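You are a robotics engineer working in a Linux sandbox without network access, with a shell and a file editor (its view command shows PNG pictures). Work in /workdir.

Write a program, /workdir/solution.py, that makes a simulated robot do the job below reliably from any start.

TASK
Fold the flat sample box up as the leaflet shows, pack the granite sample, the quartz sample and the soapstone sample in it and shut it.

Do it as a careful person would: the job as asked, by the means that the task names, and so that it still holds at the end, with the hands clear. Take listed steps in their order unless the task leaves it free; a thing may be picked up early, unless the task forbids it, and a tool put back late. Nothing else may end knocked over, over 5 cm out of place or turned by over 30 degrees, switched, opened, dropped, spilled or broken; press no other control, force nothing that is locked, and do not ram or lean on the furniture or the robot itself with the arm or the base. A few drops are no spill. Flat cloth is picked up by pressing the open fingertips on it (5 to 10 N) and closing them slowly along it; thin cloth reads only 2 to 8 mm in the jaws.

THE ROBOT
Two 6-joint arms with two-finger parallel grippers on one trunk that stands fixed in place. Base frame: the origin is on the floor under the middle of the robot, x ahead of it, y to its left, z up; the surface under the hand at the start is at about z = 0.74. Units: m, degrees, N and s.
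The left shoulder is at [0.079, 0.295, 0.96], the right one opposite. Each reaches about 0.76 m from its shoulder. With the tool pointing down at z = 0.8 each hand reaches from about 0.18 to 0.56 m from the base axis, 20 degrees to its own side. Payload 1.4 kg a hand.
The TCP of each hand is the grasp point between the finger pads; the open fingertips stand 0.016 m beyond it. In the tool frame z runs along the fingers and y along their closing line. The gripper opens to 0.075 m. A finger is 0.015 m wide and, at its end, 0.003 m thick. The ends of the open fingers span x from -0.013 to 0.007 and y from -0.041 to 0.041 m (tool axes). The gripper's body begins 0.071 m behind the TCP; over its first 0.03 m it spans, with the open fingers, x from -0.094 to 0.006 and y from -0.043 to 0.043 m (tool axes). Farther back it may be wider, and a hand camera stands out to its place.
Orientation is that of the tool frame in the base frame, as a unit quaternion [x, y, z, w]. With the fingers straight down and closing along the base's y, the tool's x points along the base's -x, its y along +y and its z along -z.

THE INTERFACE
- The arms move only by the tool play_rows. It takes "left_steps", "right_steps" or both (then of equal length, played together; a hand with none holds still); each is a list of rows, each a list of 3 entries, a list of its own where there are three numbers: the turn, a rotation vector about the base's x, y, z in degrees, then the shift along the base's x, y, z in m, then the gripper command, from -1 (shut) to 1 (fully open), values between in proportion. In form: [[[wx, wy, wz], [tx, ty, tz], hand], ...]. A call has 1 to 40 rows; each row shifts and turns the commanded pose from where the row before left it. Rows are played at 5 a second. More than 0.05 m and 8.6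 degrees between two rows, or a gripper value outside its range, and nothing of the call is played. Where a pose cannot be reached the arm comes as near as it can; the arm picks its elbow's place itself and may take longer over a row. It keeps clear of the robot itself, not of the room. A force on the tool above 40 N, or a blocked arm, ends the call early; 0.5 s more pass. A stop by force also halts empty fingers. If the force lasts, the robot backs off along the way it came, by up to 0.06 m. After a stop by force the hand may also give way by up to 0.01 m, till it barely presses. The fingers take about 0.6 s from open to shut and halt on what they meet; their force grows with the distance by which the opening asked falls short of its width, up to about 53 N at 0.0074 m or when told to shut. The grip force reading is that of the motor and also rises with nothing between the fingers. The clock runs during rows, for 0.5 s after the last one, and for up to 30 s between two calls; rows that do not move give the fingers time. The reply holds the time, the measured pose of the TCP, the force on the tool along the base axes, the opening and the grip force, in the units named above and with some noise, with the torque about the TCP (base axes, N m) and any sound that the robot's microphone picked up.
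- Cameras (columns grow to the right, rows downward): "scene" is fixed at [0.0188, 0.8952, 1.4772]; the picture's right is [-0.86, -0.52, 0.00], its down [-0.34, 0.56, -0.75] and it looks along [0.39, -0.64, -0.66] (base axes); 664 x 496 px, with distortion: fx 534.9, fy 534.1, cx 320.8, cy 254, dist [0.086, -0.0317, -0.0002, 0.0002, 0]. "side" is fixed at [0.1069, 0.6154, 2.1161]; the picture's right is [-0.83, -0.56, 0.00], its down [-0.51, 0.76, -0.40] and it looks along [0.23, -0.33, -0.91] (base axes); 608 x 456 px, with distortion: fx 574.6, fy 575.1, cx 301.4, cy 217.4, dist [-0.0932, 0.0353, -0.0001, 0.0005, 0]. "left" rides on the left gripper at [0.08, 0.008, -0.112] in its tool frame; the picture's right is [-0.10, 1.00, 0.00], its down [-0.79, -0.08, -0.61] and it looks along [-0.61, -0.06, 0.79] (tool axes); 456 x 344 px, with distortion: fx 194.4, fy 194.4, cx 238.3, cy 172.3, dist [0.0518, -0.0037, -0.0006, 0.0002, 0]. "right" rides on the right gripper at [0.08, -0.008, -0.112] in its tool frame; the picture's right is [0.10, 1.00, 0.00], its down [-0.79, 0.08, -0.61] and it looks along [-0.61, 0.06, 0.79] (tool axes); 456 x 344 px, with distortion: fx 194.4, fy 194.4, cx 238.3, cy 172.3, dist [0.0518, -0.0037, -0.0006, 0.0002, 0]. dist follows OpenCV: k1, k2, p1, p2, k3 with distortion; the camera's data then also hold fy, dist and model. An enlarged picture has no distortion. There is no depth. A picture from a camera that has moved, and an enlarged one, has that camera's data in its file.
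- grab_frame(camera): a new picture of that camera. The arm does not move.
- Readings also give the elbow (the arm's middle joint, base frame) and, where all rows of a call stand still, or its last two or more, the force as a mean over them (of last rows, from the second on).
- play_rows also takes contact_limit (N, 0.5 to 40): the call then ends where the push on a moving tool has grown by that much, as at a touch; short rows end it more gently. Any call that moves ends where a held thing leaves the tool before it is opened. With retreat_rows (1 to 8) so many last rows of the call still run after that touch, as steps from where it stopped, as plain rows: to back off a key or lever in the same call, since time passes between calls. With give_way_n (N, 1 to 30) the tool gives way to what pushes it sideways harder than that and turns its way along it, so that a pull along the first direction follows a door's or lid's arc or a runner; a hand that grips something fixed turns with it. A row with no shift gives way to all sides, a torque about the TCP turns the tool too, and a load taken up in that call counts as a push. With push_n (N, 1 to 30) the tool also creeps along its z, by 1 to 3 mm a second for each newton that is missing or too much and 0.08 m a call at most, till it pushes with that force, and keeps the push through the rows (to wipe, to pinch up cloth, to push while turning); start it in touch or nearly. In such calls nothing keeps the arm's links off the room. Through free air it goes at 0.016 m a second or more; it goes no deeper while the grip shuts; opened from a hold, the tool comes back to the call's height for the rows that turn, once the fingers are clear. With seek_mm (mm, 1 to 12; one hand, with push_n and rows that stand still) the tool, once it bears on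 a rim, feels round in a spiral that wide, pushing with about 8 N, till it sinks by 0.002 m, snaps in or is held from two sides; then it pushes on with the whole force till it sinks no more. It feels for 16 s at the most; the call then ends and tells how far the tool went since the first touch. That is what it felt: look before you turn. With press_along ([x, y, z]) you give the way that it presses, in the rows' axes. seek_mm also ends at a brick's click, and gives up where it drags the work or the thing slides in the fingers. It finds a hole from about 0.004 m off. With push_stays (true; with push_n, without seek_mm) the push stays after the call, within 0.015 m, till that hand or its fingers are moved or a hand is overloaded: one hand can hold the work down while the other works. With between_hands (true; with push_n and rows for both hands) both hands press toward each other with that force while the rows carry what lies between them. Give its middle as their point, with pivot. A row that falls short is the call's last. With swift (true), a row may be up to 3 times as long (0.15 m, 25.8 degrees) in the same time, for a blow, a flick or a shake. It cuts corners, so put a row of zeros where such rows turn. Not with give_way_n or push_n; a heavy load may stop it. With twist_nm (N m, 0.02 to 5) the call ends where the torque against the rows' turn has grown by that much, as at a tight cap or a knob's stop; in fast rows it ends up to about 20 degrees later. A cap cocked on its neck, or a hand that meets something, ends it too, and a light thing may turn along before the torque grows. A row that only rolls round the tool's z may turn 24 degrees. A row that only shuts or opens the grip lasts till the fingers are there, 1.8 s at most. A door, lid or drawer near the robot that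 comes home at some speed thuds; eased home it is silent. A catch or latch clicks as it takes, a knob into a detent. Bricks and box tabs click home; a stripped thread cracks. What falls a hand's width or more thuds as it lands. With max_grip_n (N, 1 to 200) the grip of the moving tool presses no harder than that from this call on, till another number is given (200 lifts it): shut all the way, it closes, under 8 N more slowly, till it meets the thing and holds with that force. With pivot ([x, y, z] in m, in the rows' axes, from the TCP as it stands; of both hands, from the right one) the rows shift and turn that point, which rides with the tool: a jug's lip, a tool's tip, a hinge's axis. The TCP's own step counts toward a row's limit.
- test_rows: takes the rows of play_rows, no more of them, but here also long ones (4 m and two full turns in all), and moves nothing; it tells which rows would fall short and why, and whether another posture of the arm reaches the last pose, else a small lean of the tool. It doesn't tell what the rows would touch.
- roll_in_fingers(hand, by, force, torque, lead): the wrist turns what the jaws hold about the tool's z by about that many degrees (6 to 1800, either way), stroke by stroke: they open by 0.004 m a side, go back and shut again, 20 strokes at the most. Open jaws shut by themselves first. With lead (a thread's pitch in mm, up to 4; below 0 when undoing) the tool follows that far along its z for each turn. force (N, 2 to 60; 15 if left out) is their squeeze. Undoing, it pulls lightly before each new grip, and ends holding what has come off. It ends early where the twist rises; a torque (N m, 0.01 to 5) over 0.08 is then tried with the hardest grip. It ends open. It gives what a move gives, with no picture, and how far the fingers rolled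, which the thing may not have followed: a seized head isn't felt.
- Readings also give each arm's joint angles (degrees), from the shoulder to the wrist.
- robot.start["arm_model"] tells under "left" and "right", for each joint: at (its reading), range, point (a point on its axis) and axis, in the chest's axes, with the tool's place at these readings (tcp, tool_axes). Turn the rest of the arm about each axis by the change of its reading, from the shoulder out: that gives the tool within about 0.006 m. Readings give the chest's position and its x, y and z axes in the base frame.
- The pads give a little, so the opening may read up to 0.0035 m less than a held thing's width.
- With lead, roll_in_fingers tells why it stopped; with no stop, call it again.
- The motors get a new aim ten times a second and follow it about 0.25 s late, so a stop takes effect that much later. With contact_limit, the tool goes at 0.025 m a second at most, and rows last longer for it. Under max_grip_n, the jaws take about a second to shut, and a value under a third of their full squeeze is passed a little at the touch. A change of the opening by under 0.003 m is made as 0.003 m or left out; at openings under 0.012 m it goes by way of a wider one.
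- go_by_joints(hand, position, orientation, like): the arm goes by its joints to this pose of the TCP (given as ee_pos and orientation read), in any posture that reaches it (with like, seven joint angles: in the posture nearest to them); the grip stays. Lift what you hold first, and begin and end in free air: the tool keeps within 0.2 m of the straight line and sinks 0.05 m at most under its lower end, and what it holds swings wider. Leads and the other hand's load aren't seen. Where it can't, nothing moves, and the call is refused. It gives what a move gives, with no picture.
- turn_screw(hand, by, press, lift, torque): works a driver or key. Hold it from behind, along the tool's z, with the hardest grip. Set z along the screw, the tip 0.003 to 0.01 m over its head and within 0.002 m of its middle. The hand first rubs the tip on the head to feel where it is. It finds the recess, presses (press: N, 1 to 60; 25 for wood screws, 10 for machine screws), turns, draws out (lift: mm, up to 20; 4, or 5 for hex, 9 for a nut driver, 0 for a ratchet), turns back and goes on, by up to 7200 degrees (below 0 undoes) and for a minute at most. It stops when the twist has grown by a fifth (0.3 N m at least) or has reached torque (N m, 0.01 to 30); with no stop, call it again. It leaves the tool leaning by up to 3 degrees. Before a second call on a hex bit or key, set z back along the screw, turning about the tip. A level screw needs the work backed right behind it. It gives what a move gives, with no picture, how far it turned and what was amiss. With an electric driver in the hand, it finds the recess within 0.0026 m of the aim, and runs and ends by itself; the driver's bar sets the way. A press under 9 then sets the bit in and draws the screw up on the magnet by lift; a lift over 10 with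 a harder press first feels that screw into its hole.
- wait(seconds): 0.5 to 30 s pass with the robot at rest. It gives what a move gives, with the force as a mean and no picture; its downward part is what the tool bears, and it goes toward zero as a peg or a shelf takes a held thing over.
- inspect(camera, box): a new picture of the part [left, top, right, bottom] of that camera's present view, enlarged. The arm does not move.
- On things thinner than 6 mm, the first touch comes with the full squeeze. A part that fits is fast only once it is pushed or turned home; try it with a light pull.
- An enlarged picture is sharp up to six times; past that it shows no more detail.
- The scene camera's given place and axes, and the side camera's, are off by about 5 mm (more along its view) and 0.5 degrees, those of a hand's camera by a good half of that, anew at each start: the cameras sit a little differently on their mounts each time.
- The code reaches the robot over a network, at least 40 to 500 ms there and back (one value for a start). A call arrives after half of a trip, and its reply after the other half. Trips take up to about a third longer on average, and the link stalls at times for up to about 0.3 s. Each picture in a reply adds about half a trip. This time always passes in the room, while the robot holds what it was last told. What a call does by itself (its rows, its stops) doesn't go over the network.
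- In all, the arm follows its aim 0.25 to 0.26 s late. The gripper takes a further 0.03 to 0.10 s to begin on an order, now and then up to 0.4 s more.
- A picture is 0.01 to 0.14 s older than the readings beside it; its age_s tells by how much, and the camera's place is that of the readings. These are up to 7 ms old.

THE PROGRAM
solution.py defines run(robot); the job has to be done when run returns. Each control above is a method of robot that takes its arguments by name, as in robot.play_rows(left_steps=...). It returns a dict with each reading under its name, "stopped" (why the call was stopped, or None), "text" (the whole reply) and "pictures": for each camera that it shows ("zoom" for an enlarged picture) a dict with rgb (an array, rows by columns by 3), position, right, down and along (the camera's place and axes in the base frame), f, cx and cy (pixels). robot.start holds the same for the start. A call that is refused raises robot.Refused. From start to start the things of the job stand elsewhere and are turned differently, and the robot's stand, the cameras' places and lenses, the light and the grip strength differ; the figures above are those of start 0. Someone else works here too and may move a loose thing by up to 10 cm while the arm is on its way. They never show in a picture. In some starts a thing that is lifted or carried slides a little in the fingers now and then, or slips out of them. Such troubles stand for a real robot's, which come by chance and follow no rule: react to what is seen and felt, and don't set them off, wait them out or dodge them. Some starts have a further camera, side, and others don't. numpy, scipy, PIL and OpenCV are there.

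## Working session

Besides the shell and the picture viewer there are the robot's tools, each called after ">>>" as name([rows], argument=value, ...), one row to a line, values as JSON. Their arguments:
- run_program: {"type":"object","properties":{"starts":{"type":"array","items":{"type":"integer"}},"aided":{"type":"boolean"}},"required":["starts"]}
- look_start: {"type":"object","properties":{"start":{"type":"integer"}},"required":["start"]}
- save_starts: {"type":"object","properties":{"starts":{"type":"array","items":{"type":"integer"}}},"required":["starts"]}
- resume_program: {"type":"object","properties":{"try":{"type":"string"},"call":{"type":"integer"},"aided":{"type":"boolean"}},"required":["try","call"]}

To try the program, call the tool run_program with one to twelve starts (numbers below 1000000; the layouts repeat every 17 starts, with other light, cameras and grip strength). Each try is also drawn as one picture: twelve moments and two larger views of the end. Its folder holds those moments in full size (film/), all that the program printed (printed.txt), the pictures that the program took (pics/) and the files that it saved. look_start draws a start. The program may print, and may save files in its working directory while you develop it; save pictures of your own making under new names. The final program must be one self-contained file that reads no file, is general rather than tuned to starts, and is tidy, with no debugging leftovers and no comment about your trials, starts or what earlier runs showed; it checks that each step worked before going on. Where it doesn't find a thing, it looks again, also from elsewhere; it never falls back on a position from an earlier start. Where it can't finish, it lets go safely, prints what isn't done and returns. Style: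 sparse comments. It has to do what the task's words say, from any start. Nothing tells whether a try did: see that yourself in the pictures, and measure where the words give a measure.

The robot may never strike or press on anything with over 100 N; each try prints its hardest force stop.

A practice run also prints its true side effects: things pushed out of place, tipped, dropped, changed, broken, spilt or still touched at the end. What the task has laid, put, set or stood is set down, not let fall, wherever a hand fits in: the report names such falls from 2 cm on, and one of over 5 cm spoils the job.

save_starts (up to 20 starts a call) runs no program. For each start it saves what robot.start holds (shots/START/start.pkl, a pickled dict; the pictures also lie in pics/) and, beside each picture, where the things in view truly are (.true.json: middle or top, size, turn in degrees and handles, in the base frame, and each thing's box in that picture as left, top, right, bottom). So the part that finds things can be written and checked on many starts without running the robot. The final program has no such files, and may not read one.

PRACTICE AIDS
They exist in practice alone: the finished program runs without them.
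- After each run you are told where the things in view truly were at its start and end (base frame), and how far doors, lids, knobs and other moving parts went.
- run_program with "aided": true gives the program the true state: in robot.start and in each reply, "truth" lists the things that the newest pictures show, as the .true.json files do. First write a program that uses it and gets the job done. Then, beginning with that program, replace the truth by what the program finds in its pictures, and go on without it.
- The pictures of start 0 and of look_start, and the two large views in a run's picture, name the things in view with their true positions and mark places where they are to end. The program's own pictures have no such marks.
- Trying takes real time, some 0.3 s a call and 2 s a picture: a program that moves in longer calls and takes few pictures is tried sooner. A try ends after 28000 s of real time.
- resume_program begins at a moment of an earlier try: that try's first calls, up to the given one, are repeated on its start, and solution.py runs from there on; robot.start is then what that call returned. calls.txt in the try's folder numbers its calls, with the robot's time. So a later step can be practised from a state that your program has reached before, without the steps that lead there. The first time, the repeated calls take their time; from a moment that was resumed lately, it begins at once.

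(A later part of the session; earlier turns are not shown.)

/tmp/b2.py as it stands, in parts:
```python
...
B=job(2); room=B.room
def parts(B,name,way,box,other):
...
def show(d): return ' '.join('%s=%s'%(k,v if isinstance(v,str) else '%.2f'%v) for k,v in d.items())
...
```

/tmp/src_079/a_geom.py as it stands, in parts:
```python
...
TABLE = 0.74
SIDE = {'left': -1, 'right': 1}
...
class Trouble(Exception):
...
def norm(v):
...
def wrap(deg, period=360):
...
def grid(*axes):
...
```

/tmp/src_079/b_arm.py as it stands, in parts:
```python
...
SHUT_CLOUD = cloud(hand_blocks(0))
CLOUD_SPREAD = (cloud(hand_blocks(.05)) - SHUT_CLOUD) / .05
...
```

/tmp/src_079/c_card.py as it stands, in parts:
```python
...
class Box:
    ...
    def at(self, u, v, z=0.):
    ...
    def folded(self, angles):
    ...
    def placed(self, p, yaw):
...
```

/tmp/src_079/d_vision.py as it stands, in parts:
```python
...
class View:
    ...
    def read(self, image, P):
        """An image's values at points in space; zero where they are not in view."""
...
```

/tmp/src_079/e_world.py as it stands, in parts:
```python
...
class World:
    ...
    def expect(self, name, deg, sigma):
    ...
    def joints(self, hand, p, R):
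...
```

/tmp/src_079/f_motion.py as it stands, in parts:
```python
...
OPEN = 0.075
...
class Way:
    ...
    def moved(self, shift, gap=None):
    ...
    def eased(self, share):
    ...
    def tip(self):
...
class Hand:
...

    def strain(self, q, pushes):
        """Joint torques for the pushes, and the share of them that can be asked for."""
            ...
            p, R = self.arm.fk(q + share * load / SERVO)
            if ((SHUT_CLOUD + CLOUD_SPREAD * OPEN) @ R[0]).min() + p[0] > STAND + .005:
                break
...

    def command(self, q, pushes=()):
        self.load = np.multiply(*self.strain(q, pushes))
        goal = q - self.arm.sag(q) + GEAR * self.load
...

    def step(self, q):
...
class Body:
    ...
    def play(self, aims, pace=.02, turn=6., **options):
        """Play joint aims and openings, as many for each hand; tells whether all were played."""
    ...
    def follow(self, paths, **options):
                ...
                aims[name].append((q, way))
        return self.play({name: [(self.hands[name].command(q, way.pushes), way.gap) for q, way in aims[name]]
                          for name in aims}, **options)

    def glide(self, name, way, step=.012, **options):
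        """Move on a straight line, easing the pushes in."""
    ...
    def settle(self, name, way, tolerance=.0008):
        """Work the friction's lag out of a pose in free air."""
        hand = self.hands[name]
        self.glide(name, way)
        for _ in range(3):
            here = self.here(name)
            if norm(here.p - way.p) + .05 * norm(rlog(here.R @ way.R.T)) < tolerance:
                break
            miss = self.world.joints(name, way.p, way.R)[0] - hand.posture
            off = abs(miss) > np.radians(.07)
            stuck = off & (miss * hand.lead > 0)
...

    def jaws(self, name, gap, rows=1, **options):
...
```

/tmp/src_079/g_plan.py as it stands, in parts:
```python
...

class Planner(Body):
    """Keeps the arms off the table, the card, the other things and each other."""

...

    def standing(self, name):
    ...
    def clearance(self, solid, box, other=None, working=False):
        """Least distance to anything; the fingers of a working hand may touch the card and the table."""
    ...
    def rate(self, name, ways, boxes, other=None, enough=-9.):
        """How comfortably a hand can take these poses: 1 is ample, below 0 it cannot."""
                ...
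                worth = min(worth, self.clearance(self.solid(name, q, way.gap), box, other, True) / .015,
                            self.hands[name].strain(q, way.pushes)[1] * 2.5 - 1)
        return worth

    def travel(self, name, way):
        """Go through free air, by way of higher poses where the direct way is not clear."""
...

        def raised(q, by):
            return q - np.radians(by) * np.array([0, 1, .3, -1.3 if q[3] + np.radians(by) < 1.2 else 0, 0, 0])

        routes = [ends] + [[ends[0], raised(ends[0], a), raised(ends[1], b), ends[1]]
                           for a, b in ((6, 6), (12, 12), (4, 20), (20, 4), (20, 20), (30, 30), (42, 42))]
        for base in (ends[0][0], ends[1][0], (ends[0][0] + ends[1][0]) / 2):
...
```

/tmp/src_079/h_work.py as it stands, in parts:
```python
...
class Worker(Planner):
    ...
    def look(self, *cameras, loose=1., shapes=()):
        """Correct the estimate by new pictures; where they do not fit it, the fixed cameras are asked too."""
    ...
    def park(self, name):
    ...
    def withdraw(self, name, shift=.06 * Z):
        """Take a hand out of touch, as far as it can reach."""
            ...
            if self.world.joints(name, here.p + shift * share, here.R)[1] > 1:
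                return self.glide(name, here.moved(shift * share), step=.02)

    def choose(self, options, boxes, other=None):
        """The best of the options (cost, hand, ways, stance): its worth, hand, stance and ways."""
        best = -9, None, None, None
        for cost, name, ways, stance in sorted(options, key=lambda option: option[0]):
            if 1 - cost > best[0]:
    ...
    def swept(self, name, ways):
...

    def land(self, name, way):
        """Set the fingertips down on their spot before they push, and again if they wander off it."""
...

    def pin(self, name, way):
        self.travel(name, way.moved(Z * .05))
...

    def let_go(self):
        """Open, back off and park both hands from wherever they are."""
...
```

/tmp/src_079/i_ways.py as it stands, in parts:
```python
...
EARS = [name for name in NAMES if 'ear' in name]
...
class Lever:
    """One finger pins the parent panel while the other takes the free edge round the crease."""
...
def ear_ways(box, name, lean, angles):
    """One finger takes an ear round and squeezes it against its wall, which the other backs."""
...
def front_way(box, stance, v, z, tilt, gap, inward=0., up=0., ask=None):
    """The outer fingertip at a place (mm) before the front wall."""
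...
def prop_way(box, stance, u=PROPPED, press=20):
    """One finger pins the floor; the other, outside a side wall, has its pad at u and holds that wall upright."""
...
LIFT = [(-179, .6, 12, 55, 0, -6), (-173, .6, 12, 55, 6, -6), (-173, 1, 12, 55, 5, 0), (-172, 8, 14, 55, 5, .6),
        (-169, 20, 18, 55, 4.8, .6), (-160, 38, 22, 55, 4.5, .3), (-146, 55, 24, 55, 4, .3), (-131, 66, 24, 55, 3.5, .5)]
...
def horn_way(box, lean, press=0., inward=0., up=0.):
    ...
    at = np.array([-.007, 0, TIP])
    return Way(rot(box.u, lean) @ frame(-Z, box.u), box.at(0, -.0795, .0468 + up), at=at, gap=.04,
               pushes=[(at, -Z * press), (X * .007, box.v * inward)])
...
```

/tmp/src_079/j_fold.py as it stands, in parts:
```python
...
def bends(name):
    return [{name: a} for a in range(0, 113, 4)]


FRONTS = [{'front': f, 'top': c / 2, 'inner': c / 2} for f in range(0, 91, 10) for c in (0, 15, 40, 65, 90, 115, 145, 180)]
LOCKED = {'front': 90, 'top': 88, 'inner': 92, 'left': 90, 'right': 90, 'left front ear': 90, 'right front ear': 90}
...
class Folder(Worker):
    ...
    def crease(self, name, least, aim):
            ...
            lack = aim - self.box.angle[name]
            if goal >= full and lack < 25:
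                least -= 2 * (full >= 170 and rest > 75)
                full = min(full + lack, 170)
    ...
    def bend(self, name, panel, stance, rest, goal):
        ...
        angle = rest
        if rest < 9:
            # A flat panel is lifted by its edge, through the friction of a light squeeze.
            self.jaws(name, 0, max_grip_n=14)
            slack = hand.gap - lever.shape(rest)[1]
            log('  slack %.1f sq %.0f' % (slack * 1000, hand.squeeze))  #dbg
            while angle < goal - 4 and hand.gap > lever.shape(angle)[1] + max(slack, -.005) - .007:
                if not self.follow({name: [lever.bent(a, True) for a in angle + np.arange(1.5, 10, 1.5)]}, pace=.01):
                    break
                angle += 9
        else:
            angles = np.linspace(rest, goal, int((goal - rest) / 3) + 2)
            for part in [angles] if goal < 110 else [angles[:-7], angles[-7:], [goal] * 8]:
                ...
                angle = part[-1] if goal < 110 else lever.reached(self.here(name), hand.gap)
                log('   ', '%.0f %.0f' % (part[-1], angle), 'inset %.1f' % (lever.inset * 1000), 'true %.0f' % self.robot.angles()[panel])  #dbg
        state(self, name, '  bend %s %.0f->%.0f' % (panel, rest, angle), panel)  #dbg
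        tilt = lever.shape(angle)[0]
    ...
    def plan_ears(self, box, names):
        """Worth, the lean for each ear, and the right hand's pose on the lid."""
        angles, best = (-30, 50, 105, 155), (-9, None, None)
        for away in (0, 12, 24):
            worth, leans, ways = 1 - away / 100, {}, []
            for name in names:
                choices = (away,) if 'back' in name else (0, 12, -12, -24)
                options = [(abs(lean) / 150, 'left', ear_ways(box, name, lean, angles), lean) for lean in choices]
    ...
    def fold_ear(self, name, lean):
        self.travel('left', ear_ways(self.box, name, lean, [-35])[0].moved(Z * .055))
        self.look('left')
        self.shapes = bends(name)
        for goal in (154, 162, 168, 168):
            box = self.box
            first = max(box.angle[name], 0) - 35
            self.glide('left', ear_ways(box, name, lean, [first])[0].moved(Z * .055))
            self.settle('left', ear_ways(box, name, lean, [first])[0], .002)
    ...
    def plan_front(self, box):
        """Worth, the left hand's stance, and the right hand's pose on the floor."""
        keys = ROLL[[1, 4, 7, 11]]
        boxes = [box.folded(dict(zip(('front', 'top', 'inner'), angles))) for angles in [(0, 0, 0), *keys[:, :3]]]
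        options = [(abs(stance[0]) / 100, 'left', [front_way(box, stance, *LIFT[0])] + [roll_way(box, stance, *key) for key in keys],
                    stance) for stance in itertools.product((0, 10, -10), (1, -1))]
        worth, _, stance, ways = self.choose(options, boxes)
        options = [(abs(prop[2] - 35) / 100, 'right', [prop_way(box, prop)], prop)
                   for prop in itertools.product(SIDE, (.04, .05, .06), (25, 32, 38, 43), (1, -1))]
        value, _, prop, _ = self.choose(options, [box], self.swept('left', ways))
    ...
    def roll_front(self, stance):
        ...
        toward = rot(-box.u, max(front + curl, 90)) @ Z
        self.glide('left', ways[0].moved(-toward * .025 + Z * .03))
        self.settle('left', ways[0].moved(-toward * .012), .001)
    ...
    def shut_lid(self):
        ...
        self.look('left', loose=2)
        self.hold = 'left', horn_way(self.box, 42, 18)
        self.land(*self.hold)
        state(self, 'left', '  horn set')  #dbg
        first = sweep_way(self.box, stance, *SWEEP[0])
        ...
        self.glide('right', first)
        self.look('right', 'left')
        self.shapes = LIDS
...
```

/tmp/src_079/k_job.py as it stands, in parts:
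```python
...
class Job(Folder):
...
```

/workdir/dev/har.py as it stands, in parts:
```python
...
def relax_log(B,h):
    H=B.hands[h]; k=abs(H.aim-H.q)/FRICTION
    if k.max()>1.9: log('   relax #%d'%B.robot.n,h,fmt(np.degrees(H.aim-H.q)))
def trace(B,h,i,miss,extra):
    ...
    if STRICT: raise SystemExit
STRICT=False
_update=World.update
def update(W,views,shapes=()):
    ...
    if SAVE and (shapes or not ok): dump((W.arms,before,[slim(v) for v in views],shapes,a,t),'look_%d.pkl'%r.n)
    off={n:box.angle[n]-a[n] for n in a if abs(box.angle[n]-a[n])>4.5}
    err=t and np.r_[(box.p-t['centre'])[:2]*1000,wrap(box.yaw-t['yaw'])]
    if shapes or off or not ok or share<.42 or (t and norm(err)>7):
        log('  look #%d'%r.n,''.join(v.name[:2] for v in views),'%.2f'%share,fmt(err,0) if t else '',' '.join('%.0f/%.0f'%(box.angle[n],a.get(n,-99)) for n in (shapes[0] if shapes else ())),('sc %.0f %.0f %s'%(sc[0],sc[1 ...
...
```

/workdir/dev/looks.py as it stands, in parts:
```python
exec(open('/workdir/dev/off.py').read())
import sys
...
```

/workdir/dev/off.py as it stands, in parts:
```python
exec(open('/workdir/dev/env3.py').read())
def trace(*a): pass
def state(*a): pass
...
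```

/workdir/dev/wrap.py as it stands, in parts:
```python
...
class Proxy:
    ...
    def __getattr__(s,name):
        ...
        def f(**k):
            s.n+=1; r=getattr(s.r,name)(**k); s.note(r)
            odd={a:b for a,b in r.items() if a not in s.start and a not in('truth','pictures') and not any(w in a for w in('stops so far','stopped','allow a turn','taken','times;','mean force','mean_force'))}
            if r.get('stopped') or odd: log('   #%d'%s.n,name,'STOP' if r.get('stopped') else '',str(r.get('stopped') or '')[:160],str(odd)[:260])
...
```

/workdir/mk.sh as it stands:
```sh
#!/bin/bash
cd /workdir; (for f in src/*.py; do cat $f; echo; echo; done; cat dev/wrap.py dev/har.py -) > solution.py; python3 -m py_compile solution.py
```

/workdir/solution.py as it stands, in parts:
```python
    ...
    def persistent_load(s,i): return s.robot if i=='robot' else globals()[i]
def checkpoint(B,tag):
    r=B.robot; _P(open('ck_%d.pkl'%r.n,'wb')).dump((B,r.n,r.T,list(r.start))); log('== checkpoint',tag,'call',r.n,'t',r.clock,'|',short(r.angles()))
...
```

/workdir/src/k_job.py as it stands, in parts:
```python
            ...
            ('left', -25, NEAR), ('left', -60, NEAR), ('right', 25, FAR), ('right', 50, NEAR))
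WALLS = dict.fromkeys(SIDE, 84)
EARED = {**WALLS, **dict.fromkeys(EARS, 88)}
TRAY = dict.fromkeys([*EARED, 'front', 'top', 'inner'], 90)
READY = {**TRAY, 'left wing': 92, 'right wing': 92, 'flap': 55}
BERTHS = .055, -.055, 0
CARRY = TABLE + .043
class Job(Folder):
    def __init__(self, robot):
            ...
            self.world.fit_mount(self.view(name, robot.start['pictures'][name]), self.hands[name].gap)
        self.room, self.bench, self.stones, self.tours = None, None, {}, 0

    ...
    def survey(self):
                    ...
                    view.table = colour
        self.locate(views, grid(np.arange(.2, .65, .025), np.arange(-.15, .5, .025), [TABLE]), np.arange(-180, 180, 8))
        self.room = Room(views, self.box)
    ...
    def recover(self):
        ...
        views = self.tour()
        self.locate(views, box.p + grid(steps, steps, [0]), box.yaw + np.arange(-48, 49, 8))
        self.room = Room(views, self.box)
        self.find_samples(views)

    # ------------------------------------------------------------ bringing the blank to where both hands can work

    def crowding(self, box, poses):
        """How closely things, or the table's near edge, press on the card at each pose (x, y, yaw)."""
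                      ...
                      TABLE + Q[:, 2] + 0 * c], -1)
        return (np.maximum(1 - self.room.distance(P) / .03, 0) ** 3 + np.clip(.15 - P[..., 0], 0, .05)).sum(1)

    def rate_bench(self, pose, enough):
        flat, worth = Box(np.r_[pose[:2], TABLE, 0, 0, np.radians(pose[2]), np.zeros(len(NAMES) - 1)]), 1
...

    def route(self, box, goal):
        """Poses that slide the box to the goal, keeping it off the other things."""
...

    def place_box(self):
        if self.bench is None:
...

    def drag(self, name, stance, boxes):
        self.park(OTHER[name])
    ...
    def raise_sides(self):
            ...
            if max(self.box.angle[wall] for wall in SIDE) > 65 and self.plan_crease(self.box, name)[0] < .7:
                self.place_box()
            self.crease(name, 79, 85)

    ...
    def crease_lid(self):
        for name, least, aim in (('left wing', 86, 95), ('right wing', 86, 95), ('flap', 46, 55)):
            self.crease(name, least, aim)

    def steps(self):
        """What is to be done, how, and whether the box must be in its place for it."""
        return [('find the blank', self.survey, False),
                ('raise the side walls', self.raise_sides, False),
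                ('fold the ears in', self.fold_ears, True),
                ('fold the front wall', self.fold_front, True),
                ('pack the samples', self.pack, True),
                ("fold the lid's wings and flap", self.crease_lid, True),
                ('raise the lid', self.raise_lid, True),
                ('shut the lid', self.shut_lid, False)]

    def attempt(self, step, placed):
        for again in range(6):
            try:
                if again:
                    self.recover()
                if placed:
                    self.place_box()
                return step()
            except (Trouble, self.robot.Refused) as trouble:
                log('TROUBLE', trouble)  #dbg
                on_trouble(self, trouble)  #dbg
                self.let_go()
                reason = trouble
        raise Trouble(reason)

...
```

```bash
cd /workdir; cat > /tmp/b3.py <<'E'
__name__='x'
exec(open('/tmp/b2.py').read())
B.room=NoRoom()
print(np.degrees(B.hands['left'].arm.limits).T)
for x,y,yaw in((.355,.36,-180),(.34,.36,-183),(.38,.32,-180)):
  box=mk(x,y,yaw,EARED)
  print(x,y,yaw)
  for st in itertools.product((0,10,-10,20),(1,-1)):
    ways=[front_way(box,st,-190,60,12,55)]+[front_way(box,st,*k) for k in LIFT[::3]+LEAVE]
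    rw=[roll_way(box,st,*k) for k in ROLL]; w0=roll_way(box,st,*roll_keys(16,2)[0])
    ways+=[w0.moved(box.v*-.025+Z*.03),w0]+rw
    print(' ',st,fmt([B.world.joints('left',w.p,w.R)[1] for w in ways],0),fmt(np.degrees(B.world.joints('left',rw[0].p,rw[0].R)[0]),0))
  for pr in(('right',.06,43,1),('right',.05,38,1),('right',.068,46,1)):
    print(' ',pr,show(parts(B,'right',prop_way(box,pr),box,B.swept('left',[roll_way(box,(10,-1),*k) for k in ROLL]))))
E
OMP_NUM_THREADS=1 python3 /tmp/b3.py
```

```text
[[-148.  -88.    2.  -88.    2. -118.]
 [ 173.  118.  175.   88.  178.  118.]]
0.355 0.36 -180
  (0, 1) [-17 -18 -18 -16 -15 -13 -10 -3 -5 -5 -7 -17 -30 -33 -32 -29 -28 -31 -34 -34 -33] [-51 59 80 73 71 121]
  (0, -1) [23 29 29 17 15 12 5 -10 3 3 2 18 32 34 34 34 35 37 38 39 38] [-43 73 52 85 67 -51]
  (10, 1) [-15 -16 -16 -15 -14 -13 -9 -3 -5 -5 -7 -16 -28 -31 -30 -28 -28 -30 -32 -32 -31] [-54 55 91 62 64 121]
  (10, -1) [32 35 35 29 27 23 17 5 16 17 14 30 40 41 41 41 41 43 44 45 44] [-46 64 68 71 61 -51]
  (-10, 1) [-19 -21 -20 -17 -16 -15 -12 -7 -6 -6 -8 -18 -33 -35 -34 -31 -30 -33 -36 -37 -36] [-48 65 67 84 78 122]
  (-10, -1) [11 22 19 5 3 -1 -9 -26 -15 -15 -12 6 20 22 22 22 24 28 32 32 32] [-40 88 24 103 73 -51]
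  (20, 1) [-14 -15 -15 -15 -14 -12 -8 -3 -5 -5 -7 -16 -27 -29 -29 -28 -27 -29 -31 -30 -29] [-57 52 101 50 56 121]
  (20, -1) [37 40 40 37 36 34 28 18 26 26 27 38 46 47 47 46 47 48 47 46 47] [-49 58 81 59 54 -50]
  ('right', 0.06, 43, 1) margin=7.08 q=[64 76 42 24 73 -19] card=14.29 table=17.29 things=940.00 other=40.44 share=1.00
  ('right', 0.05, 38, 1) margin=-17.47 q=[65 89 14 45 75 -20] card=26.27 table=29.27 things=940.00 other=30.08 share=1.00
  ('right', 0.068, 46, 1) margin=13.70 q=[64 70 56 14 71 -19] card=6.78 table=9.78 things=940.00 other=54.81 share=1.00
0.34 0.36 -183
  (0, 1) [-13 -14 -14 -12 -11 -10 -7 -1 -2 -2 -4 -13 -26 -28 -27 -25 -24 -27 -29 -30 -29] [-52 60 79 74 72 118]
  (0, -1) [24 30 30 17 15 11 4 -11 2 3 2 18 33 35 35 35 36 38 40 40 40] [-43 73 52 85 68 -54]
  (10, 1) [-11 -12 -12 -10 -10 -8 -5 1 -1 -1 -3 -12 -24 -26 -25 -23 -23 -25 -27 -27 -26] [-55 56 89 64 65 117]
  (10, -1) [32 36 35 28 26 22 15 3 14 15 13 29 41 43 42 42 42 44 45 46 46] [-46 65 67 73 62 -54]
  (-10, 1) [-16 -17 -17 -14 -13 -12 -9 -8 -4 -4 -5 -15 -29 -31 -30 -27 -26 -29 -32 -33 -32] [-48 65 67 85 79 119]
  (-10, -1) [12 23 20 6 4 0 -8 -26 -13 -13 -11 7 21 23 23 23 25 29 34 34 34] [-40 85 30 101 75 -53]
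  (20, 1) [-9 -10 -10 -10 -9 -8 -4 1 -1 -1 -3 -11 -22 -24 -23 -22 -22 -24 -25 -25 -24] [-58 53 99 53 58 117]
  (20, -1) [38 41 40 37 36 33 26 15 25 26 24 38 47 48 48 47 47 48 45 44 45] [-49 58 79 62 55 -53]
  ('right', 0.06, 43, 1) margin=10.06 q=[67 73 48 20 76 -15] card=14.28 table=17.28 things=940.00 other=40.76 share=1.00
  ('right', 0.05, 38, 1) margin=-12.41 q=[67 89 14 44 78 -15] card=23.67 table=29.50 things=940.00 other=25.08 share=1.00
  ('right', 0.068, 46, 1) margin=16.02 q=[66 68 60 10 75 -14] card=6.78 table=9.78 things=940.00 other=55.02 share=1.00
0.38 0.32 -180
  (0, 1) [-24 -26 -26 -23 -23 -21 -17 -9 -11 -11 -13 -25 -39 -42 -40 -38 -37 -40 -43 -43 -42] [-45 56 86 68 68 127]
  (0, -1) [25 29 29 20 18 15 8 -3 8 9 7 21 32 33 34 34 34 35 37 37 37] [-37 70 58 79 65 -45]
  (10, 1) [-23 -25 -25 -23 -23 -21 -16 -9 -12 -12 -14 -25 -38 -41 -40 -38 -38 -40 -42 -42 -41] [-48 51 98 55 61 128]
  (10, -1) [33 36 35 32 31 28 21 12 22 23 20 33 39 40 40 40 41 42 43 43 43] [-40 61 74 65 59 -44]
  (-10, 1) [-26 -27 -27 -23 -23 -21 -18 -9 -12 -11 -13 -25 -40 -43 -41 -39 -38 -41 -44 -45 -44] [-42 62 73 80 74 127]
  (-10, -1) [11 22 20 7 5 1 -7 -24 -9 -8 -8 7 19 20 21 21 23 27 30 30 30] [-35 83 34 96 70 -46]
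  (20, 1) [-22 -24 -25 -25 -24 -22 -17 -10 -13 -13 -16 -26 -38 -40 -40 -39 -39 -40 -42 -41 -40] [-50 48 108 42 54 129]
  (20, -1) [39 42 41 39 38 36 32 25 30 30 32 39 45 46 46 46 46 48 49 48 48] [-43 54 87 51 53 -42]
  ('right', 0.06, 43, 1) margin=15.20 q=[60 68 59 17 70 -22] card=14.28 table=17.28 things=940.00 other=40.75 share=1.00
  ('right', 0.05, 38, 1) margin=5.06 q=[61 77 38 33 72 -23] card=19.60 table=29.70 things=940.00 other=20.43 share=1.00
  ('right', 0.068, 46, 1) margin=19.82 q=[59 64 68 9 68 -22] card=6.78 table=9.78 things=940.00 other=55.01 share=1.00
```

```bash
cd /workdir; python3 - <<'E'
import re
def sub(f,a,b,n=1):
    s=open('src/'+f).read(); assert s.count(a)>=1,(f,a); assert n is None or s.count(a)==n,(f,a,s.count(a)); open('src/'+f,'w').write(s.replace(a,b))
# A: the real opening counts toward the stand
sub('f_motion.py','def strain(self, q, pushes):','def strain(self, q, pushes, gap):')
sub('f_motion.py','(SHUT_CLOUD + CLOUD_SPREAD * OPEN) @ R[0]','(SHUT_CLOUD + CLOUD_SPREAD * gap) @ R[0]')
sub('f_motion.py','''    def command(self, q, pushes=()):
        self.load = np.multiply(*self.strain(q, pushes))''','''    def command(self, q, pushes=(), gap=None):
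        self.load = np.multiply(*self.strain(q, pushes, max(gap or 0, self.gap)))''')
sub('f_motion.py','self.hands[name].command(q, way.pushes), way.gap)','self.hands[name].command(q, way.pushes, way.gap), way.gap)')
sub('g_plan.py','strain(q, way.pushes)[1]','strain(q, way.pushes, way.gap)[1]')
# H: a blocked descent
sub('f_motion.py','''        self.glide(name, way)
        for _ in range(3):
            here = self.here(name)
''','''        self.glide(name, way)
        settle_log(self, name, way)  #dbg
        if self.here(name).p[2] > way.p[2] + .012:
            raise Trouble('the %s hand has come down on something' % name)
        for _ in range(3):
            here = self.here(name)
''')
# F: landing
s=open('src/h_work.py').read()
a=s.index('    def land('); b=s.index('    def pin(')
s=s[:a]+'''    def land(self, name, way_on):
        """Set the fingertips down on their spot of the box before they push, and again if they are seen off it."""
        offset = np.zeros(3)
        for tolerance in (.0025, .003, .0035, .005):
            way = way_on(self.box)
            self.settle(name, way.moved(offset + Z * .005), .001)
            self.follow({name: [way.moved(offset + Z * z) for z in (.003, .001, -.001, -.002)]
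                         + [way.eased(share) for share in (.15, .4, .7, 1, 1)]}, pace=.01)
            log('   landed', fmt((way.tip - self.here(name).tip) @ self.box.R * 1000))  #dbg
            self.look(name, loose=.3)
            miss = way_on(self.box).tip - self.here(name).tip
            log('     seen', fmt(miss @ self.box.R * 1000))  #dbg
            if abs(miss @ self.box.v) < tolerance:
                return
            offset += .5 * np.clip(miss, -.006, .006) * (X + Y)
            self.follow({name: [way.eased(.3), way.moved(Z * .008)]})
            self.hands[name].trim *= 0
        raise Trouble('the %s hand finds no footing' % name)

'''+s[b:]
a=s.index('    def let_go(')
s=s[:a]+'''    def set_down(self, name):
        """Lower what a hand holds until it rests."""
        here = self.here(name)
        depth = max(here.tip[2] - TABLE, 0)
        self.follow({name: [here.moved(-Z * z) for z in np.arange(0, depth + .004, .004)]}, contact_limit=12)

    def let_go(self):
        """Stop pushing, open, back off and park both hands from wherever they are."""
        self.hold = None
        order = sorted(SIDE, key=lambda name: -self.here(name).p[2])
        for stage, name in itertools.product(range(2), order):
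            hand = self.hands[name]
            hand.trim *= 0
            try:
                if stage == 0:
                    if hand.asked < .03 < hand.gap and hand.squeeze > 25:
                        self.set_down(name)
                    self.play({name: [(hand.command(hand.posture), hand.gap + .012)] * 3}, max_grip_n=200)
                    continue
                if self.clearance(self.standing(name), self.box) < .03:
                    self.withdraw(name, -self.here(name).R[:, 2] * .03)
                    self.withdraw(name)
                self.park(name)
            except (Trouble, self.robot.Refused) as trouble:
                log('   let go:', trouble)  #dbg
                continue
'''
s=s.replace('''                return self.glide(name, here.moved(shift * share), step=.02)
''','''                return self.glide(name, here.moved(shift * share), step=.02)
        hand = self.hands[name]
        return self.play({name: [(hand.command(raised(hand.posture, 6)), None)]})
''')
open('src/h_work.py','w').write(s)
sub('g_plan.py','''        def raised(q, by):
            return q - np.radians(by) * np.array([0, 1, .3, -1.3 if q[3] + np.radians(by) < 1.2 else 0, 0, 0])

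''','')
sub('g_plan.py','''class Planner(Body):''','''def raised(q, by):
    return q - np.radians(by) * np.array([0, 1, .3, -1.3 if q[3] + np.radians(by) < 1.2 else 0, 0, 0])


class Planner(Body):''')
sub('i_ways.py','box.at(0, -.0795, .0468 + up)','box.at(0, -.0785, .0468 + up)')
sub('j_fold.py','''            box = self.box
            self.land('left', horn_way(box, -5, 12))
''','''            self.land('left', lambda box: horn_way(box, -5, 12))
            box = self.box
''')
sub('j_fold.py','''        self.hold = 'left', horn_way(self.box, 42, 18)
        self.land(*self.hold)
''','''        self.land('left', lambda box: horn_way(box, 42, 18))
        self.hold = 'left', horn_way(self.box, 42, 18)
''')
sub('j_fold.py',"self.look('right', 'left')","self.look('right', loose=.3)")
# C: ears may stand outward
sub('j_fold.py','for a in range(0, 113, 4)]','for a in range(-48 if name in EARS else 0, 113, 4)]')
sub('j_fold.py','''        self.travel('left', ear_ways(self.box, name, lean, [-35])[0].moved(Z * .055))
        self.look('left')
        self.shapes = bends(name)
        for goal in (154, 162, 168, 168):
            box = self.box
            first = max(box.angle[name], 0) - 35
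''','''        self.travel('left', ear_ways(self.box, name, lean, [self.box.angle[name] - 32])[0].moved(Z * .055))
        self.shapes = bends(name)
        self.look('left', shapes=self.shapes)
        for goal in (154, 162, 168, 168):
            box = self.box
            first = box.angle[name] - 32
''')
sub('j_fold.py','''        angles, best = (-30, 50, 105, 155), (-9, None, None)
''','''        best = -9, None, None
''')
sub('j_fold.py','''                choices = (away,) if''','''                angles = min(box.angle[name], 0) - 30, 50, 105, 155
                choices = (away,) if''')
# D
sub('j_fold.py','''            if goal >= full and lack < 25:
''','''            if goal >= full and reached > full - 10 and lack < 25:
''')
sub('k_job.py','self.crease(name, 79, 85)','self.crease(name, 76, 85)')
# front: approach pose and more reach
sub('j_fold.py','''        keys = ROLL[[1, 4, 7, 11]]
        boxes = [box.folded(dict(zip(('front', 'top', 'inner'), angles))) for angles in [(0, 0, 0), *keys[:, :3]]]
        options = [(abs(stance[0]) / 100, 'left', [front_way(box, stance, *LIFT[0])] + [roll_way(box, stance, *key) for key in keys],
                    stance) for stance in itertools.product((0, 10, -10), (1, -1))]
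''','''        keys, options = ROLL[[0, 4, 7, 11]], []
        boxes = [box.folded(dict(zip(('front', 'top', 'inner'), angles))) for angles in [(0, 0, 0), *keys[:, :3]]]
        for stance in itertools.product((0, 10, -10, 15), (1, -1)):
            ways = [front_way(box, stance, *LIFT[0])] + [roll_way(box, stance, *key) for key in keys]
            ways[1] = ways[1].moved(Z * .025 - box.v * .015)
            options.append((abs(stance[0]) / 100, 'left', ways, stance))
''')
sub('j_fold.py','''        options = [(abs(prop[2] - 35) / 100, 'right', [prop_way(box, prop)], prop)
                   for prop in itertools.product(SIDE, (.04, .05, .06), (25, 32, 38, 43), (1, -1))]''','''        options = [(abs(prop[2] - 35) / 100 + prop[1] - .04, 'right', [prop_way(box, prop)], prop)
                   for prop in itertools.product(SIDE, (.04, .052, .064, .074), (25, 32, 38, 43), (1, -1))]''')
sub('j_fold.py','ways[0].moved(-toward * .025 + Z * .03)','ways[0].moved(-toward * .018 + Z * .025)')
# B: a bench for each step
s=open('src/k_job.py').read()
a=s.index('    def rate_bench('); b=s.index('    def route(')
s=s[:a]+'''    def choose_bench(self, room_for, slack):
        """A pose with the lid toward the right hand that gives room for a fold; None if the present one will do."""
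        box = self.box
        poses = np.vstack([np.r_[box.p[:2], box.yaw % 360 - 360],
                           grid(np.arange(.335, .42, .012), np.arange(.27, .39, .012), np.arange(-188, -166, 4))])
        costs = self.crowding(box, poses, .02) / 3 + (((poses - BENCH) / (.08, .1, 30)) ** 2).sum(1)
        costs[0] -= slack
        best = -9, 0
        for i in np.argsort(costs)[:90]:
            if .65 - costs[i] > best[0]:
                best = max(best, (min(room_for(box.placed(poses[i], poses[i, 2])), .65) - costs[i], i))
        log('bench', fmt(poses[best[1]], 3), '%.2f cost %.2f' % (best[0] + costs[best[1]], costs[best[1]]), 'stay' * (not best[1]))  #dbg
        return poses[best[1]] if best[1] else None

'''+s[b:]
a=s.index('    def place_box('); b=s.index('    def drag(')
s=s[:a]+'''    def place_box(self, room_for):
        for leg in range(10):
            box, bench = self.box, self.choose_bench(room_for, .25 + .1 * leg)
            if bench is None:
                return
            boxes = [box.placed(pose, pose[2]) for pose in self.route(box, bench)]
            name, stance, count = self.plan_drag(boxes)
            log('drag', name, stance, count, len(boxes), fmt(wrap(np.r_[box.p[:2], box.yaw] - bench), 3))  #dbg
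            if name is None:
                return
            self.drag(name, stance, boxes[:count])

'''+s[b:]
a=s.index('    def steps(')
s=s[:a]+'''    def steps(self):
        """What is to be done, how, and how much room a pose of the box gives for it."""
        def shutting(box):
            horn = self.rate('left', [horn_way(box, 42, 18), horn_way(box, 4, 18)], [box.folded({'back': 48, 'lid': 0})])
            return min(self.plan_sweep(box)[0], horn)

        return [('find the blank', self.survey, None),
                ('raise the side walls', self.raise_sides, None),
                ('fold the ears in', self.fold_ears, lambda box: self.plan_ears(box, EARS)[0]),
                ('fold the front wall', self.fold_front, lambda box: self.plan_front(box)[0]),
                ('pack the samples', self.pack, lambda box: 1),
                ("fold the lid's wings and flap", self.crease_lid,
                 lambda box: min(self.plan_crease(box, name)[0] for name in LID_FOLDS)),
                ('raise the lid', self.raise_lid, lambda box: min(self.plan_swing(box)[0], shutting(box))),
                ('shut the lid', self.shut_lid, lambda box: min(shutting(box) * 3, 1))]

    def attempt(self, step, room_for):
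        for again in range(6):
            try:
                if again:
                    self.recover()
                if room_for:
                    self.place_box(room_for)
                return step()
'''+s[s.index('            except (Trouble, self.robot.Refused) as trouble:\n                log(\'TROUBLE'):]
s=s.replace('''        for name, least, aim in (('left wing', 86, 95), ('right wing', 86, 95), ('flap', 46, 55)):
            self.crease(name, least, aim)
''','''        for name, angles in LID_FOLDS.items():
            self.crease(name, *angles)
''')
s=s.replace('''WALLS = dict.fromkeys(SIDE, 84)
EARED = {**WALLS, **dict.fromkeys(EARS, 88)}
TRAY = dict.fromkeys([*EARED, 'front', 'top', 'inner'], 90)
READY = {**TRAY, 'left wing': 92, 'right wing': 92, 'flap': 55}
''','''LID_FOLDS = {'left wing': (86, 95), 'right wing': (86, 95), 'flap': (46, 55)}     # least angle, angle aimed at
BENCH = .383, .318, -178
''')
s=s.replace("self.room, self.bench, self.stones, self.tours = None, None, {}, 0","self.room, self.stones, self.tours = None, {}, 0")
s=s.replace("def crowding(self, box, poses):","def crowding(self, box, poses, margin=.03):").replace("self.room.distance(P) / .03, 0)","self.room.distance(P) / margin, 0)")
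s=s.replace("                self.place_box()\n","                self.place_box(lambda box: self.plan_crease(box, name)[0])\n")
s=s.replace('''        self.locate(views, box.p + grid(steps, steps, [0]), box.yaw + np.arange(-48, 49, 8))
''','''        try:
            self.locate(views, box.p + grid(steps, steps, [0]), box.yaw + np.arange(-48, 49, 8))
        except Trouble:
            self.locate(views, *ANYWHERE)
''')
s=s.replace("self.locate(views, grid(np.arange(.2, .65, .025), np.arange(-.15, .5, .025), [TABLE]), np.arange(-180, 180, 8))","self.locate(views, *ANYWHERE)")
s=s.replace("BENCH = .383, .318, -178\n","ANYWHERE = grid(np.arange(.2, .65, .025), np.arange(-.15, .5, .025), [TABLE]), np.arange(-180, 180, 8)\nBENCH = .383, .318, -178\n")
open('src/k_job.py','w').write(s)
s=open('dev/har.py').read()
s=s.replace("    if k.max()>1.9: log","    if k.max()>5: log")
s=s.replace("def trace(","""def settle_log(B,h,way):
    m=(B.here(h).p-way.p)*1000
    if norm(m)>6: log('   settle #%d'%B.robot.n,sys._getframe(2).f_code.co_name,fmt(m))
def trace(""")
s=s.replace("if abs(box.angle[n]-a[n])>4.5}","if abs(box.angle[n]-a[n])>(5.5 if 'ear' not in n else 10) and not(n in('top','inner') and a.get('top',0)>60 and abs(box.angle['top']+box.angle['inner']-a['top']-a.get('inner',0))<12)}")
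s=s.replace("if shapes or off or not ok or share<.42 or (t and norm(err)>7):","new=set(off)-getattr(r,'off',set()) if 'off' in r.__dict__ else off; r.off=set(off)\n    if (shapes and (VERBOSE or sc[1]>sc[0]+7)) or new or not ok or share<.4 or (t and norm(err)>10):")
s=s.replace("STRICT=False","STRICT=False; VERBOSE=False")
s=s.replace("'mean force','mean_force'))}","'mean force','mean_force','heard'))}")
open('dev/har.py','w').write(s)
open('dev/off.py','a').write("def settle_log(*a): pass\n")
E
cat > /tmp/b1.py <<'E'
exec(open('/workdir/dev/off.py').read())
import time
for i in map(int,sys.argv[1:]):
    B=job(i); out=[]; st=B.steps(); cur=B.box
    for k,ang in((2,{**WALLS,**dict.fromkeys(EARS,-8)}),(3,EARED),(4,TRAY),(5,TRAY),(6,READY),(7,{**READY,'back':42})):
        cur=cur.folded(ang); B.world.x[B.world.BOX:]=cur.state; t=time.time(); log=lambda *a:out.append('%d:%s %s %s %.0fs'%(k,a[1] if not a[3] else '',a[2].replace(' cost ','/'),a[3],time.time()-t))
        b=B.choose_bench(st[k][2],.25)
        if b is not None: cur=cur.placed(b,b[2])
    print(i,' | '.join(out).replace('.000]',']').replace('0.','.'),flush=True)
E
export OMP_NUM_THREADS=1; python3 /tmp/b1.py 0 1 2 3 4 5 6 7 8 > /tmp/o1 2>&1 & python3 /tmp/b1.py 9 10 11 12 13 14 15 16 > /tmp/o2 2>&1; wait; cat /tmp/o1 /tmp/o2
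```

```text
0 2:[.383 .318 -180] .65/.00  5s | 3: .65/-.25 stay 0s | 4: .65/-.25 stay 0s | 5: .65/-.25 stay 0s | 6: .65/-.25 stay 0s | 7: .65/-.25 stay 0s
1 2:[.383 .318 -176] .65/.00  3s | 3: .65/-.25 stay 0s | 4: .65/-.25 stay 0s | 5: .65/-.25 stay 0s | 6: .65/-.25 stay 0s | 7: .65/-.25 stay 0s
2 2:[.383 .366 -180] .65/.25  2s | 3:[.359 .366 -180] .65/.34  0s | 4: .65/.09 stay 0s | 5: .65/.09 stay 0s | 6: .58/.07 stay 0s | 7:[.383 .318 -180] .65/.00  0s
3 2:[.383 .366 -180] .65/.23  2s | 3:[.359 .354 -176] .65/.32  1s | 4: .65/.07 stay 0s | 5: .65/.07 stay 0s | 6: .65/-.03 stay 0s | 7: .65/-.03 stay 0s
4 2:[.371 .354 -188] .65/.27  7s | 3:[.371 .366 -176] .65/.47  4s | 4: .65/.22 stay 0s | 5:[.359 .342 -188] .65/.26  0s | 6:[.371 .354 -172] .65/.23  1s | 7: .65/-.06 stay 0s
5 2:[.383 .378 -180] .65/.37  2s | 3:[.371 .366 -180] .65/.45  1s | 4: .65/.20 stay 0s | 5: .65/.20 stay 0s | 6: .57/.01 stay 0s | 7:[.383 .318 -180] .65/.00  0s
6 2:[.383 .318 -176] .65/.00  3s | 3: .65/-.25 stay 0s | 4: .65/-.25 stay 0s | 5: .65/-.25 stay 0s | 6: .65/-.25 stay 0s | 7: .65/-.25 stay 0s
7 2:[.383 .342 -180] .65/.07  3s | 3: .65/-.18 stay 0s | 4: .65/-.18 stay 0s | 5: .65/-.18 stay 0s | 6: .65/-.19 stay 0s | 7: .65/-.19 stay 0s
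8 2:[.383 .318 -180] .65/.00  3s | 3: .65/-.25 stay 0s | 4: .65/-.25 stay 0s | 5: .65/-.25 stay 0s | 6: .65/-.25 stay 0s | 7: .65/-.25 stay 0s
9 2:[.371 .330 -180] .65/.04  3s | 3: .65/-.21 stay 0s | 4: .65/-.21 stay 0s | 5: .65/-.21 stay 0s | 6: .65/-.21 stay 0s | 7: .65/-.21 stay 0s
10 2:[.383 .318 -180] .65/.00  3s | 3: .65/-.25 stay 0s | 4: .65/-.25 stay 0s | 5: .65/-.25 stay 0s | 6: .65/-.25 stay 0s | 7: .65/-.25 stay 0s
11 2:[.383 .318 -176] .65/.00  3s | 3: .65/-.25 stay 0s | 4: .65/-.25 stay 0s | 5: .65/-.25 stay 0s | 6: .65/-.25 stay 0s | 7: .65/-.25 stay 0s
12 2:[.383 .330 -176] .65/.02  3s | 3: .65/-.23 stay 0s | 4: .65/-.23 stay 0s | 5: .65/-.23 stay 0s | 6: .65/-.23 stay 0s | 7: .65/-.23 stay 0s
13 2:[.383 .330 -176] .64/.03  5s | 3: .65/-.22 stay 0s | 4: .65/-.22 stay 0s | 5: .65/-.22 stay 0s | 6: .65/-.23 stay 0s | 7: .65/-.23 stay 0s
14 2:[.383 .318 -176] .65/.00  3s | 3: .65/-.25 stay 0s | 4: .65/-.25 stay 0s | 5: .65/-.25 stay 0s | 6: .65/-.25 stay 0s | 7: .65/-.25 stay 0s
15 2:[.383 .366 -180] .65/.24  2s | 3: .64/-.01 stay 0s | 4: .65/-.01 stay 0s | 5: .65/-.01 stay 0s | 6: .61/-.02 stay 0s | 7: .65/-.02 stay 0s
16 2:[.383 .366 -180] .65/.24  3s | 3: .65/-.01 stay 0s | 4: .65/-.01 stay 0s | 5: .65/-.01 stay 0s | 6: .65/-.02 stay 0s | 7: .65/-.02 stay 0s
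```

```bash
cd /workdir; cat > dev/ed.py <<'E'
def sub(f,a,b,n=1):
    s=open('/workdir/src/'+f).read(); assert s.count(a)>=1,(f,a); assert n is None or s.count(a)==n,(f,a,s.count(a)); open('/workdir/src/'+f,'w').write(s.replace(a,b))
def between(f,a,b,new):
    s=open('/workdir/src/'+f).read(); i=s.index(a); j=s.index(b,i+1) if b else len(s); open('/workdir/src/'+f,'w').write(s[:i]+new+s[j:])
E
python3 - <<'E'
exec(open('/workdir/dev/ed.py').read())
sub('k_job.py','''        costs[0] -= slack
''','''        if costs[0] < .6 and room_for(box) > .5:
            return None
        costs[0] -= slack
''')
sub('k_job.py','.25 + .1 * leg','.15 + .1 * leg')
sub('j_fold.py','''                angle += 9
''','''                angle += 9
                pry_log(self, name, panel, lever, angle)  #dbg
''')
sub('j_fold.py','''            log('  slack %.1f sq %.0f' % (slack * 1000, hand.squeeze))  #dbg
''','''            pry_log(self, name, panel, lever, angle)  #dbg
''')
sub('j_fold.py','''        if rest < 9:
            # A flat''','''        if rest < 9:
            pry_log(self, name, panel, lever, angle)  #dbg
            # A flat''')
sub('j_fold.py','''                log('   ', '%.0f %.0f' % (part[-1], angle), 'inset %.1f' % (lever.inset * 1000), 'true %.0f' % self.robot.angles()[panel])  #dbg
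''','')
s=open('dev/har.py').read()
s=s.replace("def trace(","""def pry_log(B,h,panel,L,angle):
    if not VERBOSE: return
    H=B.hands[h]; w=B.here(h); e=[(w.p+w.R@fingertip(s*L.k,H.gap)-L.pivot) for s in(-1,1)]
    log('     pry %.0f true %.1f gap %.1f sq %.0f'%(angle,B.robot.angles()[panel],H.gap*1000,H.squeeze),'inner',fmt([e[0]@L.out*1000,e[0][2]*1000+1.5]),'outer',fmt([e[1]@L.out*1000,e[1][2]*1000+1.5]),'F',fmt([H.force@L.out,H.force[2]],0),'box',fmt(((np.array(truebox(B)['centre'])-B.box.p)@L.out*1000),1))
def trace(""")
open('dev/har.py','w').write(s)
E
./mk.sh <<'E'
VERBOSE=True
def run(robot):
    def prep(B):
        B.steps=lambda:[('w',lambda:B.crease('left wing',8.5,95),None)]
    drive(robot,('079_start1',393),0,0,prep)
E
sed -i 's/^def checkpoint(B,tag):/def checkpoint(B,tag):\n    if "steps" in B.__dict__: return/' dev/har.py solution.py
```

```text
(no output)
```

>>> resume_program(try="079_start1", call=393, aided=true)

```text
start 1: the program ran to its end; ended at 881 s after 31 calls; force stops 0; side effects: none; picture: runs/081_start1/film.png
truly, at the start (base frame, m): flat sample box middle [0.413, 0.115, 0.741], turned -102.0 degrees; granite sample middle [0.371, -0.132, 0.764], turned -4.0 degrees; flat sample box inside top [0.415, 0.114, 0.743], turned -102.0 degrees; quartz sample middle [0.449, -0.14, 0.764], turned -9.0 degrees; soapstone sample middle [0.527, -0.147, 0.764], turned -5.0 degrees; flat sample box right front ear middle [0.286, 0.021, 0.741], turned to -0.0 degrees (shut 90.0, open 0.0); flat sample box inner wall middle [0.264, 0.146, 0.741], turned to 0.0 degrees (shut 90.0, open 0.0); flat sample box wall top middle [0.288, 0.141, 0.741], turned to -0.0 degrees (shut 90.0, open 0.0); flat sample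 box front wall middle [0.312, 0.136, 0.741], turned to -0.0 degrees (shut 90.0, open 0.0); flat sample box right side middle [0.389, -0.001, 0.741], turned to 0.0 degrees (shut 90.0, open 0.0); flat sample box left front ear middle [0.335, 0.252, 0.741], turned to -0.0 degrees (shut 90.0, open 0.0); flat sample box left side middle [0.438, 0.23, 0.741], turned to 0.0 degrees (shut 90.0, open 0.0); flat sample box right back ear middle [0.489, -0.022, 0.741], turned to 0.0 degrees (shut 90.0, open 0.0); flat sample box back wall middle [0.514, 0.093, 0.741], turned to -0.0 degrees (shut 90.0, open 0.0); stone sample board middle [0.449, -0.14, 0.747], turned -6.0 degrees; scrap tray middle [0.6, -0.345, 0.753], turned -90.0 degrees
truly, at the end (base frame, m): flat sample box middle [0.358, 0.319, 0.741], turned 179.0 degrees; granite sample middle [0.299, 0.316, 0.753], turned -2.0 degrees; flat sample box inside top [0.358, 0.318, 0.743], turned 179.0 degrees; quartz sample middle [0.41, 0.313, 0.753], turned -1.0 degrees; soapstone sample middle [0.356, 0.312, 0.753], turned -1.0 degrees; flat sample box left lid wing middle [0.464, 0.114, 0.746], turned to 15.2 degrees (shut 90.0, open 0.0); flat sample box lid middle [0.356, 0.118, 0.741], turned to -0.0 degrees (shut 90.0, open 0.0); flat sample box left back ear middle [0.43, 0.239, 0.763], turned to 88.5 degrees (shut 90.0, open 0.0); flat sample box lid flap middle [0.354, 0.024, 0.742], turned to 0.1 degrees (shut 90.0, open 0.0); flat sample box back wall middle [0.357, 0.216, 0.741], turned to 0.0 degrees (shut 90.0, open 0.0); flat sample box right back ear middle [0.285, 0.242, 0.763], turned to 89.5 degrees (shut 90.0, open 0.0); flat sample box left side middle [0.455, 0.318, 0.763], turned to 89.7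 degrees (shut 90.0, open 0.0); flat sample box right lid wing middle [0.247, 0.117, 0.742], turned to 0.1 degrees (shut 90.0, open 0.0); stone sample board middle [0.449, -0.14, 0.747], turned -6.0 degrees; flat sample box right side middle [0.262, 0.321, 0.763], turned to 89.7 degrees (shut 90.0, open 0.0); flat sample box left front ear middle [0.429, 0.397, 0.763], turned to 89.5 degrees (shut 90.0, open 0.0)
truly, parts that move: flat sample box right front ear turns from 90 (shut) to 0 (open) degrees: -0 at the start, -23.6 to 168 on the way, 89.5 at the end; flat sample box inner wall turns from 90 (shut) to 0 (open) degrees: 0 at the start, 0 to 108.4 on the way, 84.2 at the end; flat sample box wall top turns from 90 (shut) to 0 (open) degrees: -0 at the start, -0 to 94.9 on the way, 94.8 at the end; flat sample box front wall turns from 90 (shut) to 0 (open) degrees: -0 at the start, -8.4 to 90.9 on the way, 89.3 at the end; flat sample box right side turns from 90 (shut) to 0 (open) degrees: 0 at the start, 0 to 144.7 on the way, 89.7 at the end; flat sample box left front ear turns from 90 (shut) to 0 (open) degrees: -0 at the start, -22.4 to 157.8 on the way, 89.5 at the end; flat sample box left side turns from 90 (shut) to 0 (open) degrees: 0 at the start, 0 to 144.3 on the way, 89.7 at the end; flat sample box right back ear turns from 90 (shut) to 0 (open) degrees: 0 at the start, -23.6 to 158.2 on the way, 89.5 at the end
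DONE
```

```bash
cd /workdir; ./lg
```

```text
#### 081_start1
crease left wing left (0, 0, 1) 1.00
     pry 0 true 0.1 gap 74.6 sq 0 inner [-33.1 8.7] outer [41.5 7.0] F [-1 31] box [0.9]
     pry 0 true 0.2 gap 68.0 sq 12 inner [-33.5 9.2] outer [34.5 6.8] F [0 31] box [0.9]
     pry 9 true 9.7 gap 67.7 sq 10 inner [-30.9 9.3] outer [36.7 13.4] F [8 23] box [0.9]
     pry 18 true 0.9 gap 46.2 sq 0 inner [-30.8 9.3] outer [15.1 14.6] F [5 23] box [0.9]
  bend left wing 0->18 #405 tip [-85 210 12] gap 46.2 sq 0 F [-5 1 23] 1
  look #408 lesc 0.58 [-2 -2 0] 2/1 sc 45 45 [4] 
     pry 2 true 0.9 gap 74.9 sq 0 inner [-32.5 9.2] outer [42.4 7.4] F [-2 31] box [1.3]
     pry 2 true 0.9 gap 69.3 sq 10 inner [-32.0 9.4] outer [37.2 7.0] F [-2 32] box [2.3]
     pry 11 true 11.0 gap 68.6 sq 14 inner [-31.1 9.0] outer [37.3 13.2] F [7 22] box [2.3]
     pry 20 true 20.3 gap 68.0 sq 10 inner [-30.9 9.6] outer [36.4 19.4] F [8 23] box [1.3]
     pry 29 true 28.2 gap 66.7 sq 13 inner [-30.8 9.7] outer [34.4 23.6] F [7 22] box [1.3]
     pry 38 true 37.2 gap 63.0 sq 9 inner [-28.8 10.0] outer [31.3 28.9] F [6 22] box [1.3]
  bend left wing 2->38 #420 tip [-94 205 19] gap 63.0 sq 9 F [-6 1 22] 37
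  look #423 lesc 0.59 [-1 -2 0] 15/15 sc 36 36 [12] 
end front=89 top=95 inner=84 left=90 lfe=90 lbe=88 lw=15 right=90 rfe=90 rbe=90
```

```bash
cd /workdir; python3 - <<'E'
exec(open('/workdir/dev/ed.py').read())
sub('j_fold.py',"self.jaws(name, 0, max_grip_n=14)","self.jaws(name, 0, max_grip_n=PRY)")
sub('j_fold.py',"FRONTS = [","PRY = 14\nFRONTS = [")
E
./mk.sh <<'E'
VERBOSE=True
def test(B):
    global PRY
    name='left wing'; st=(0,0,1)
    B.travel('left', Lever(B.box, name, st, 0).way(0, OPEN, up=.07)); B.look('left',loose=2)
    for PRY in (14,19,24,14,19,24,14,19,24):
        log('PRY',PRY); B.bend('left',name,st,0,20); B.world.expect(name,B.robot.angles()[name],1)
def run(robot):
    def prep(B): B.steps=lambda:[('w',lambda:test(B),None)]
    drive(robot,('079_start1',393),0,0,prep)
E
```

```text
(no output)
```

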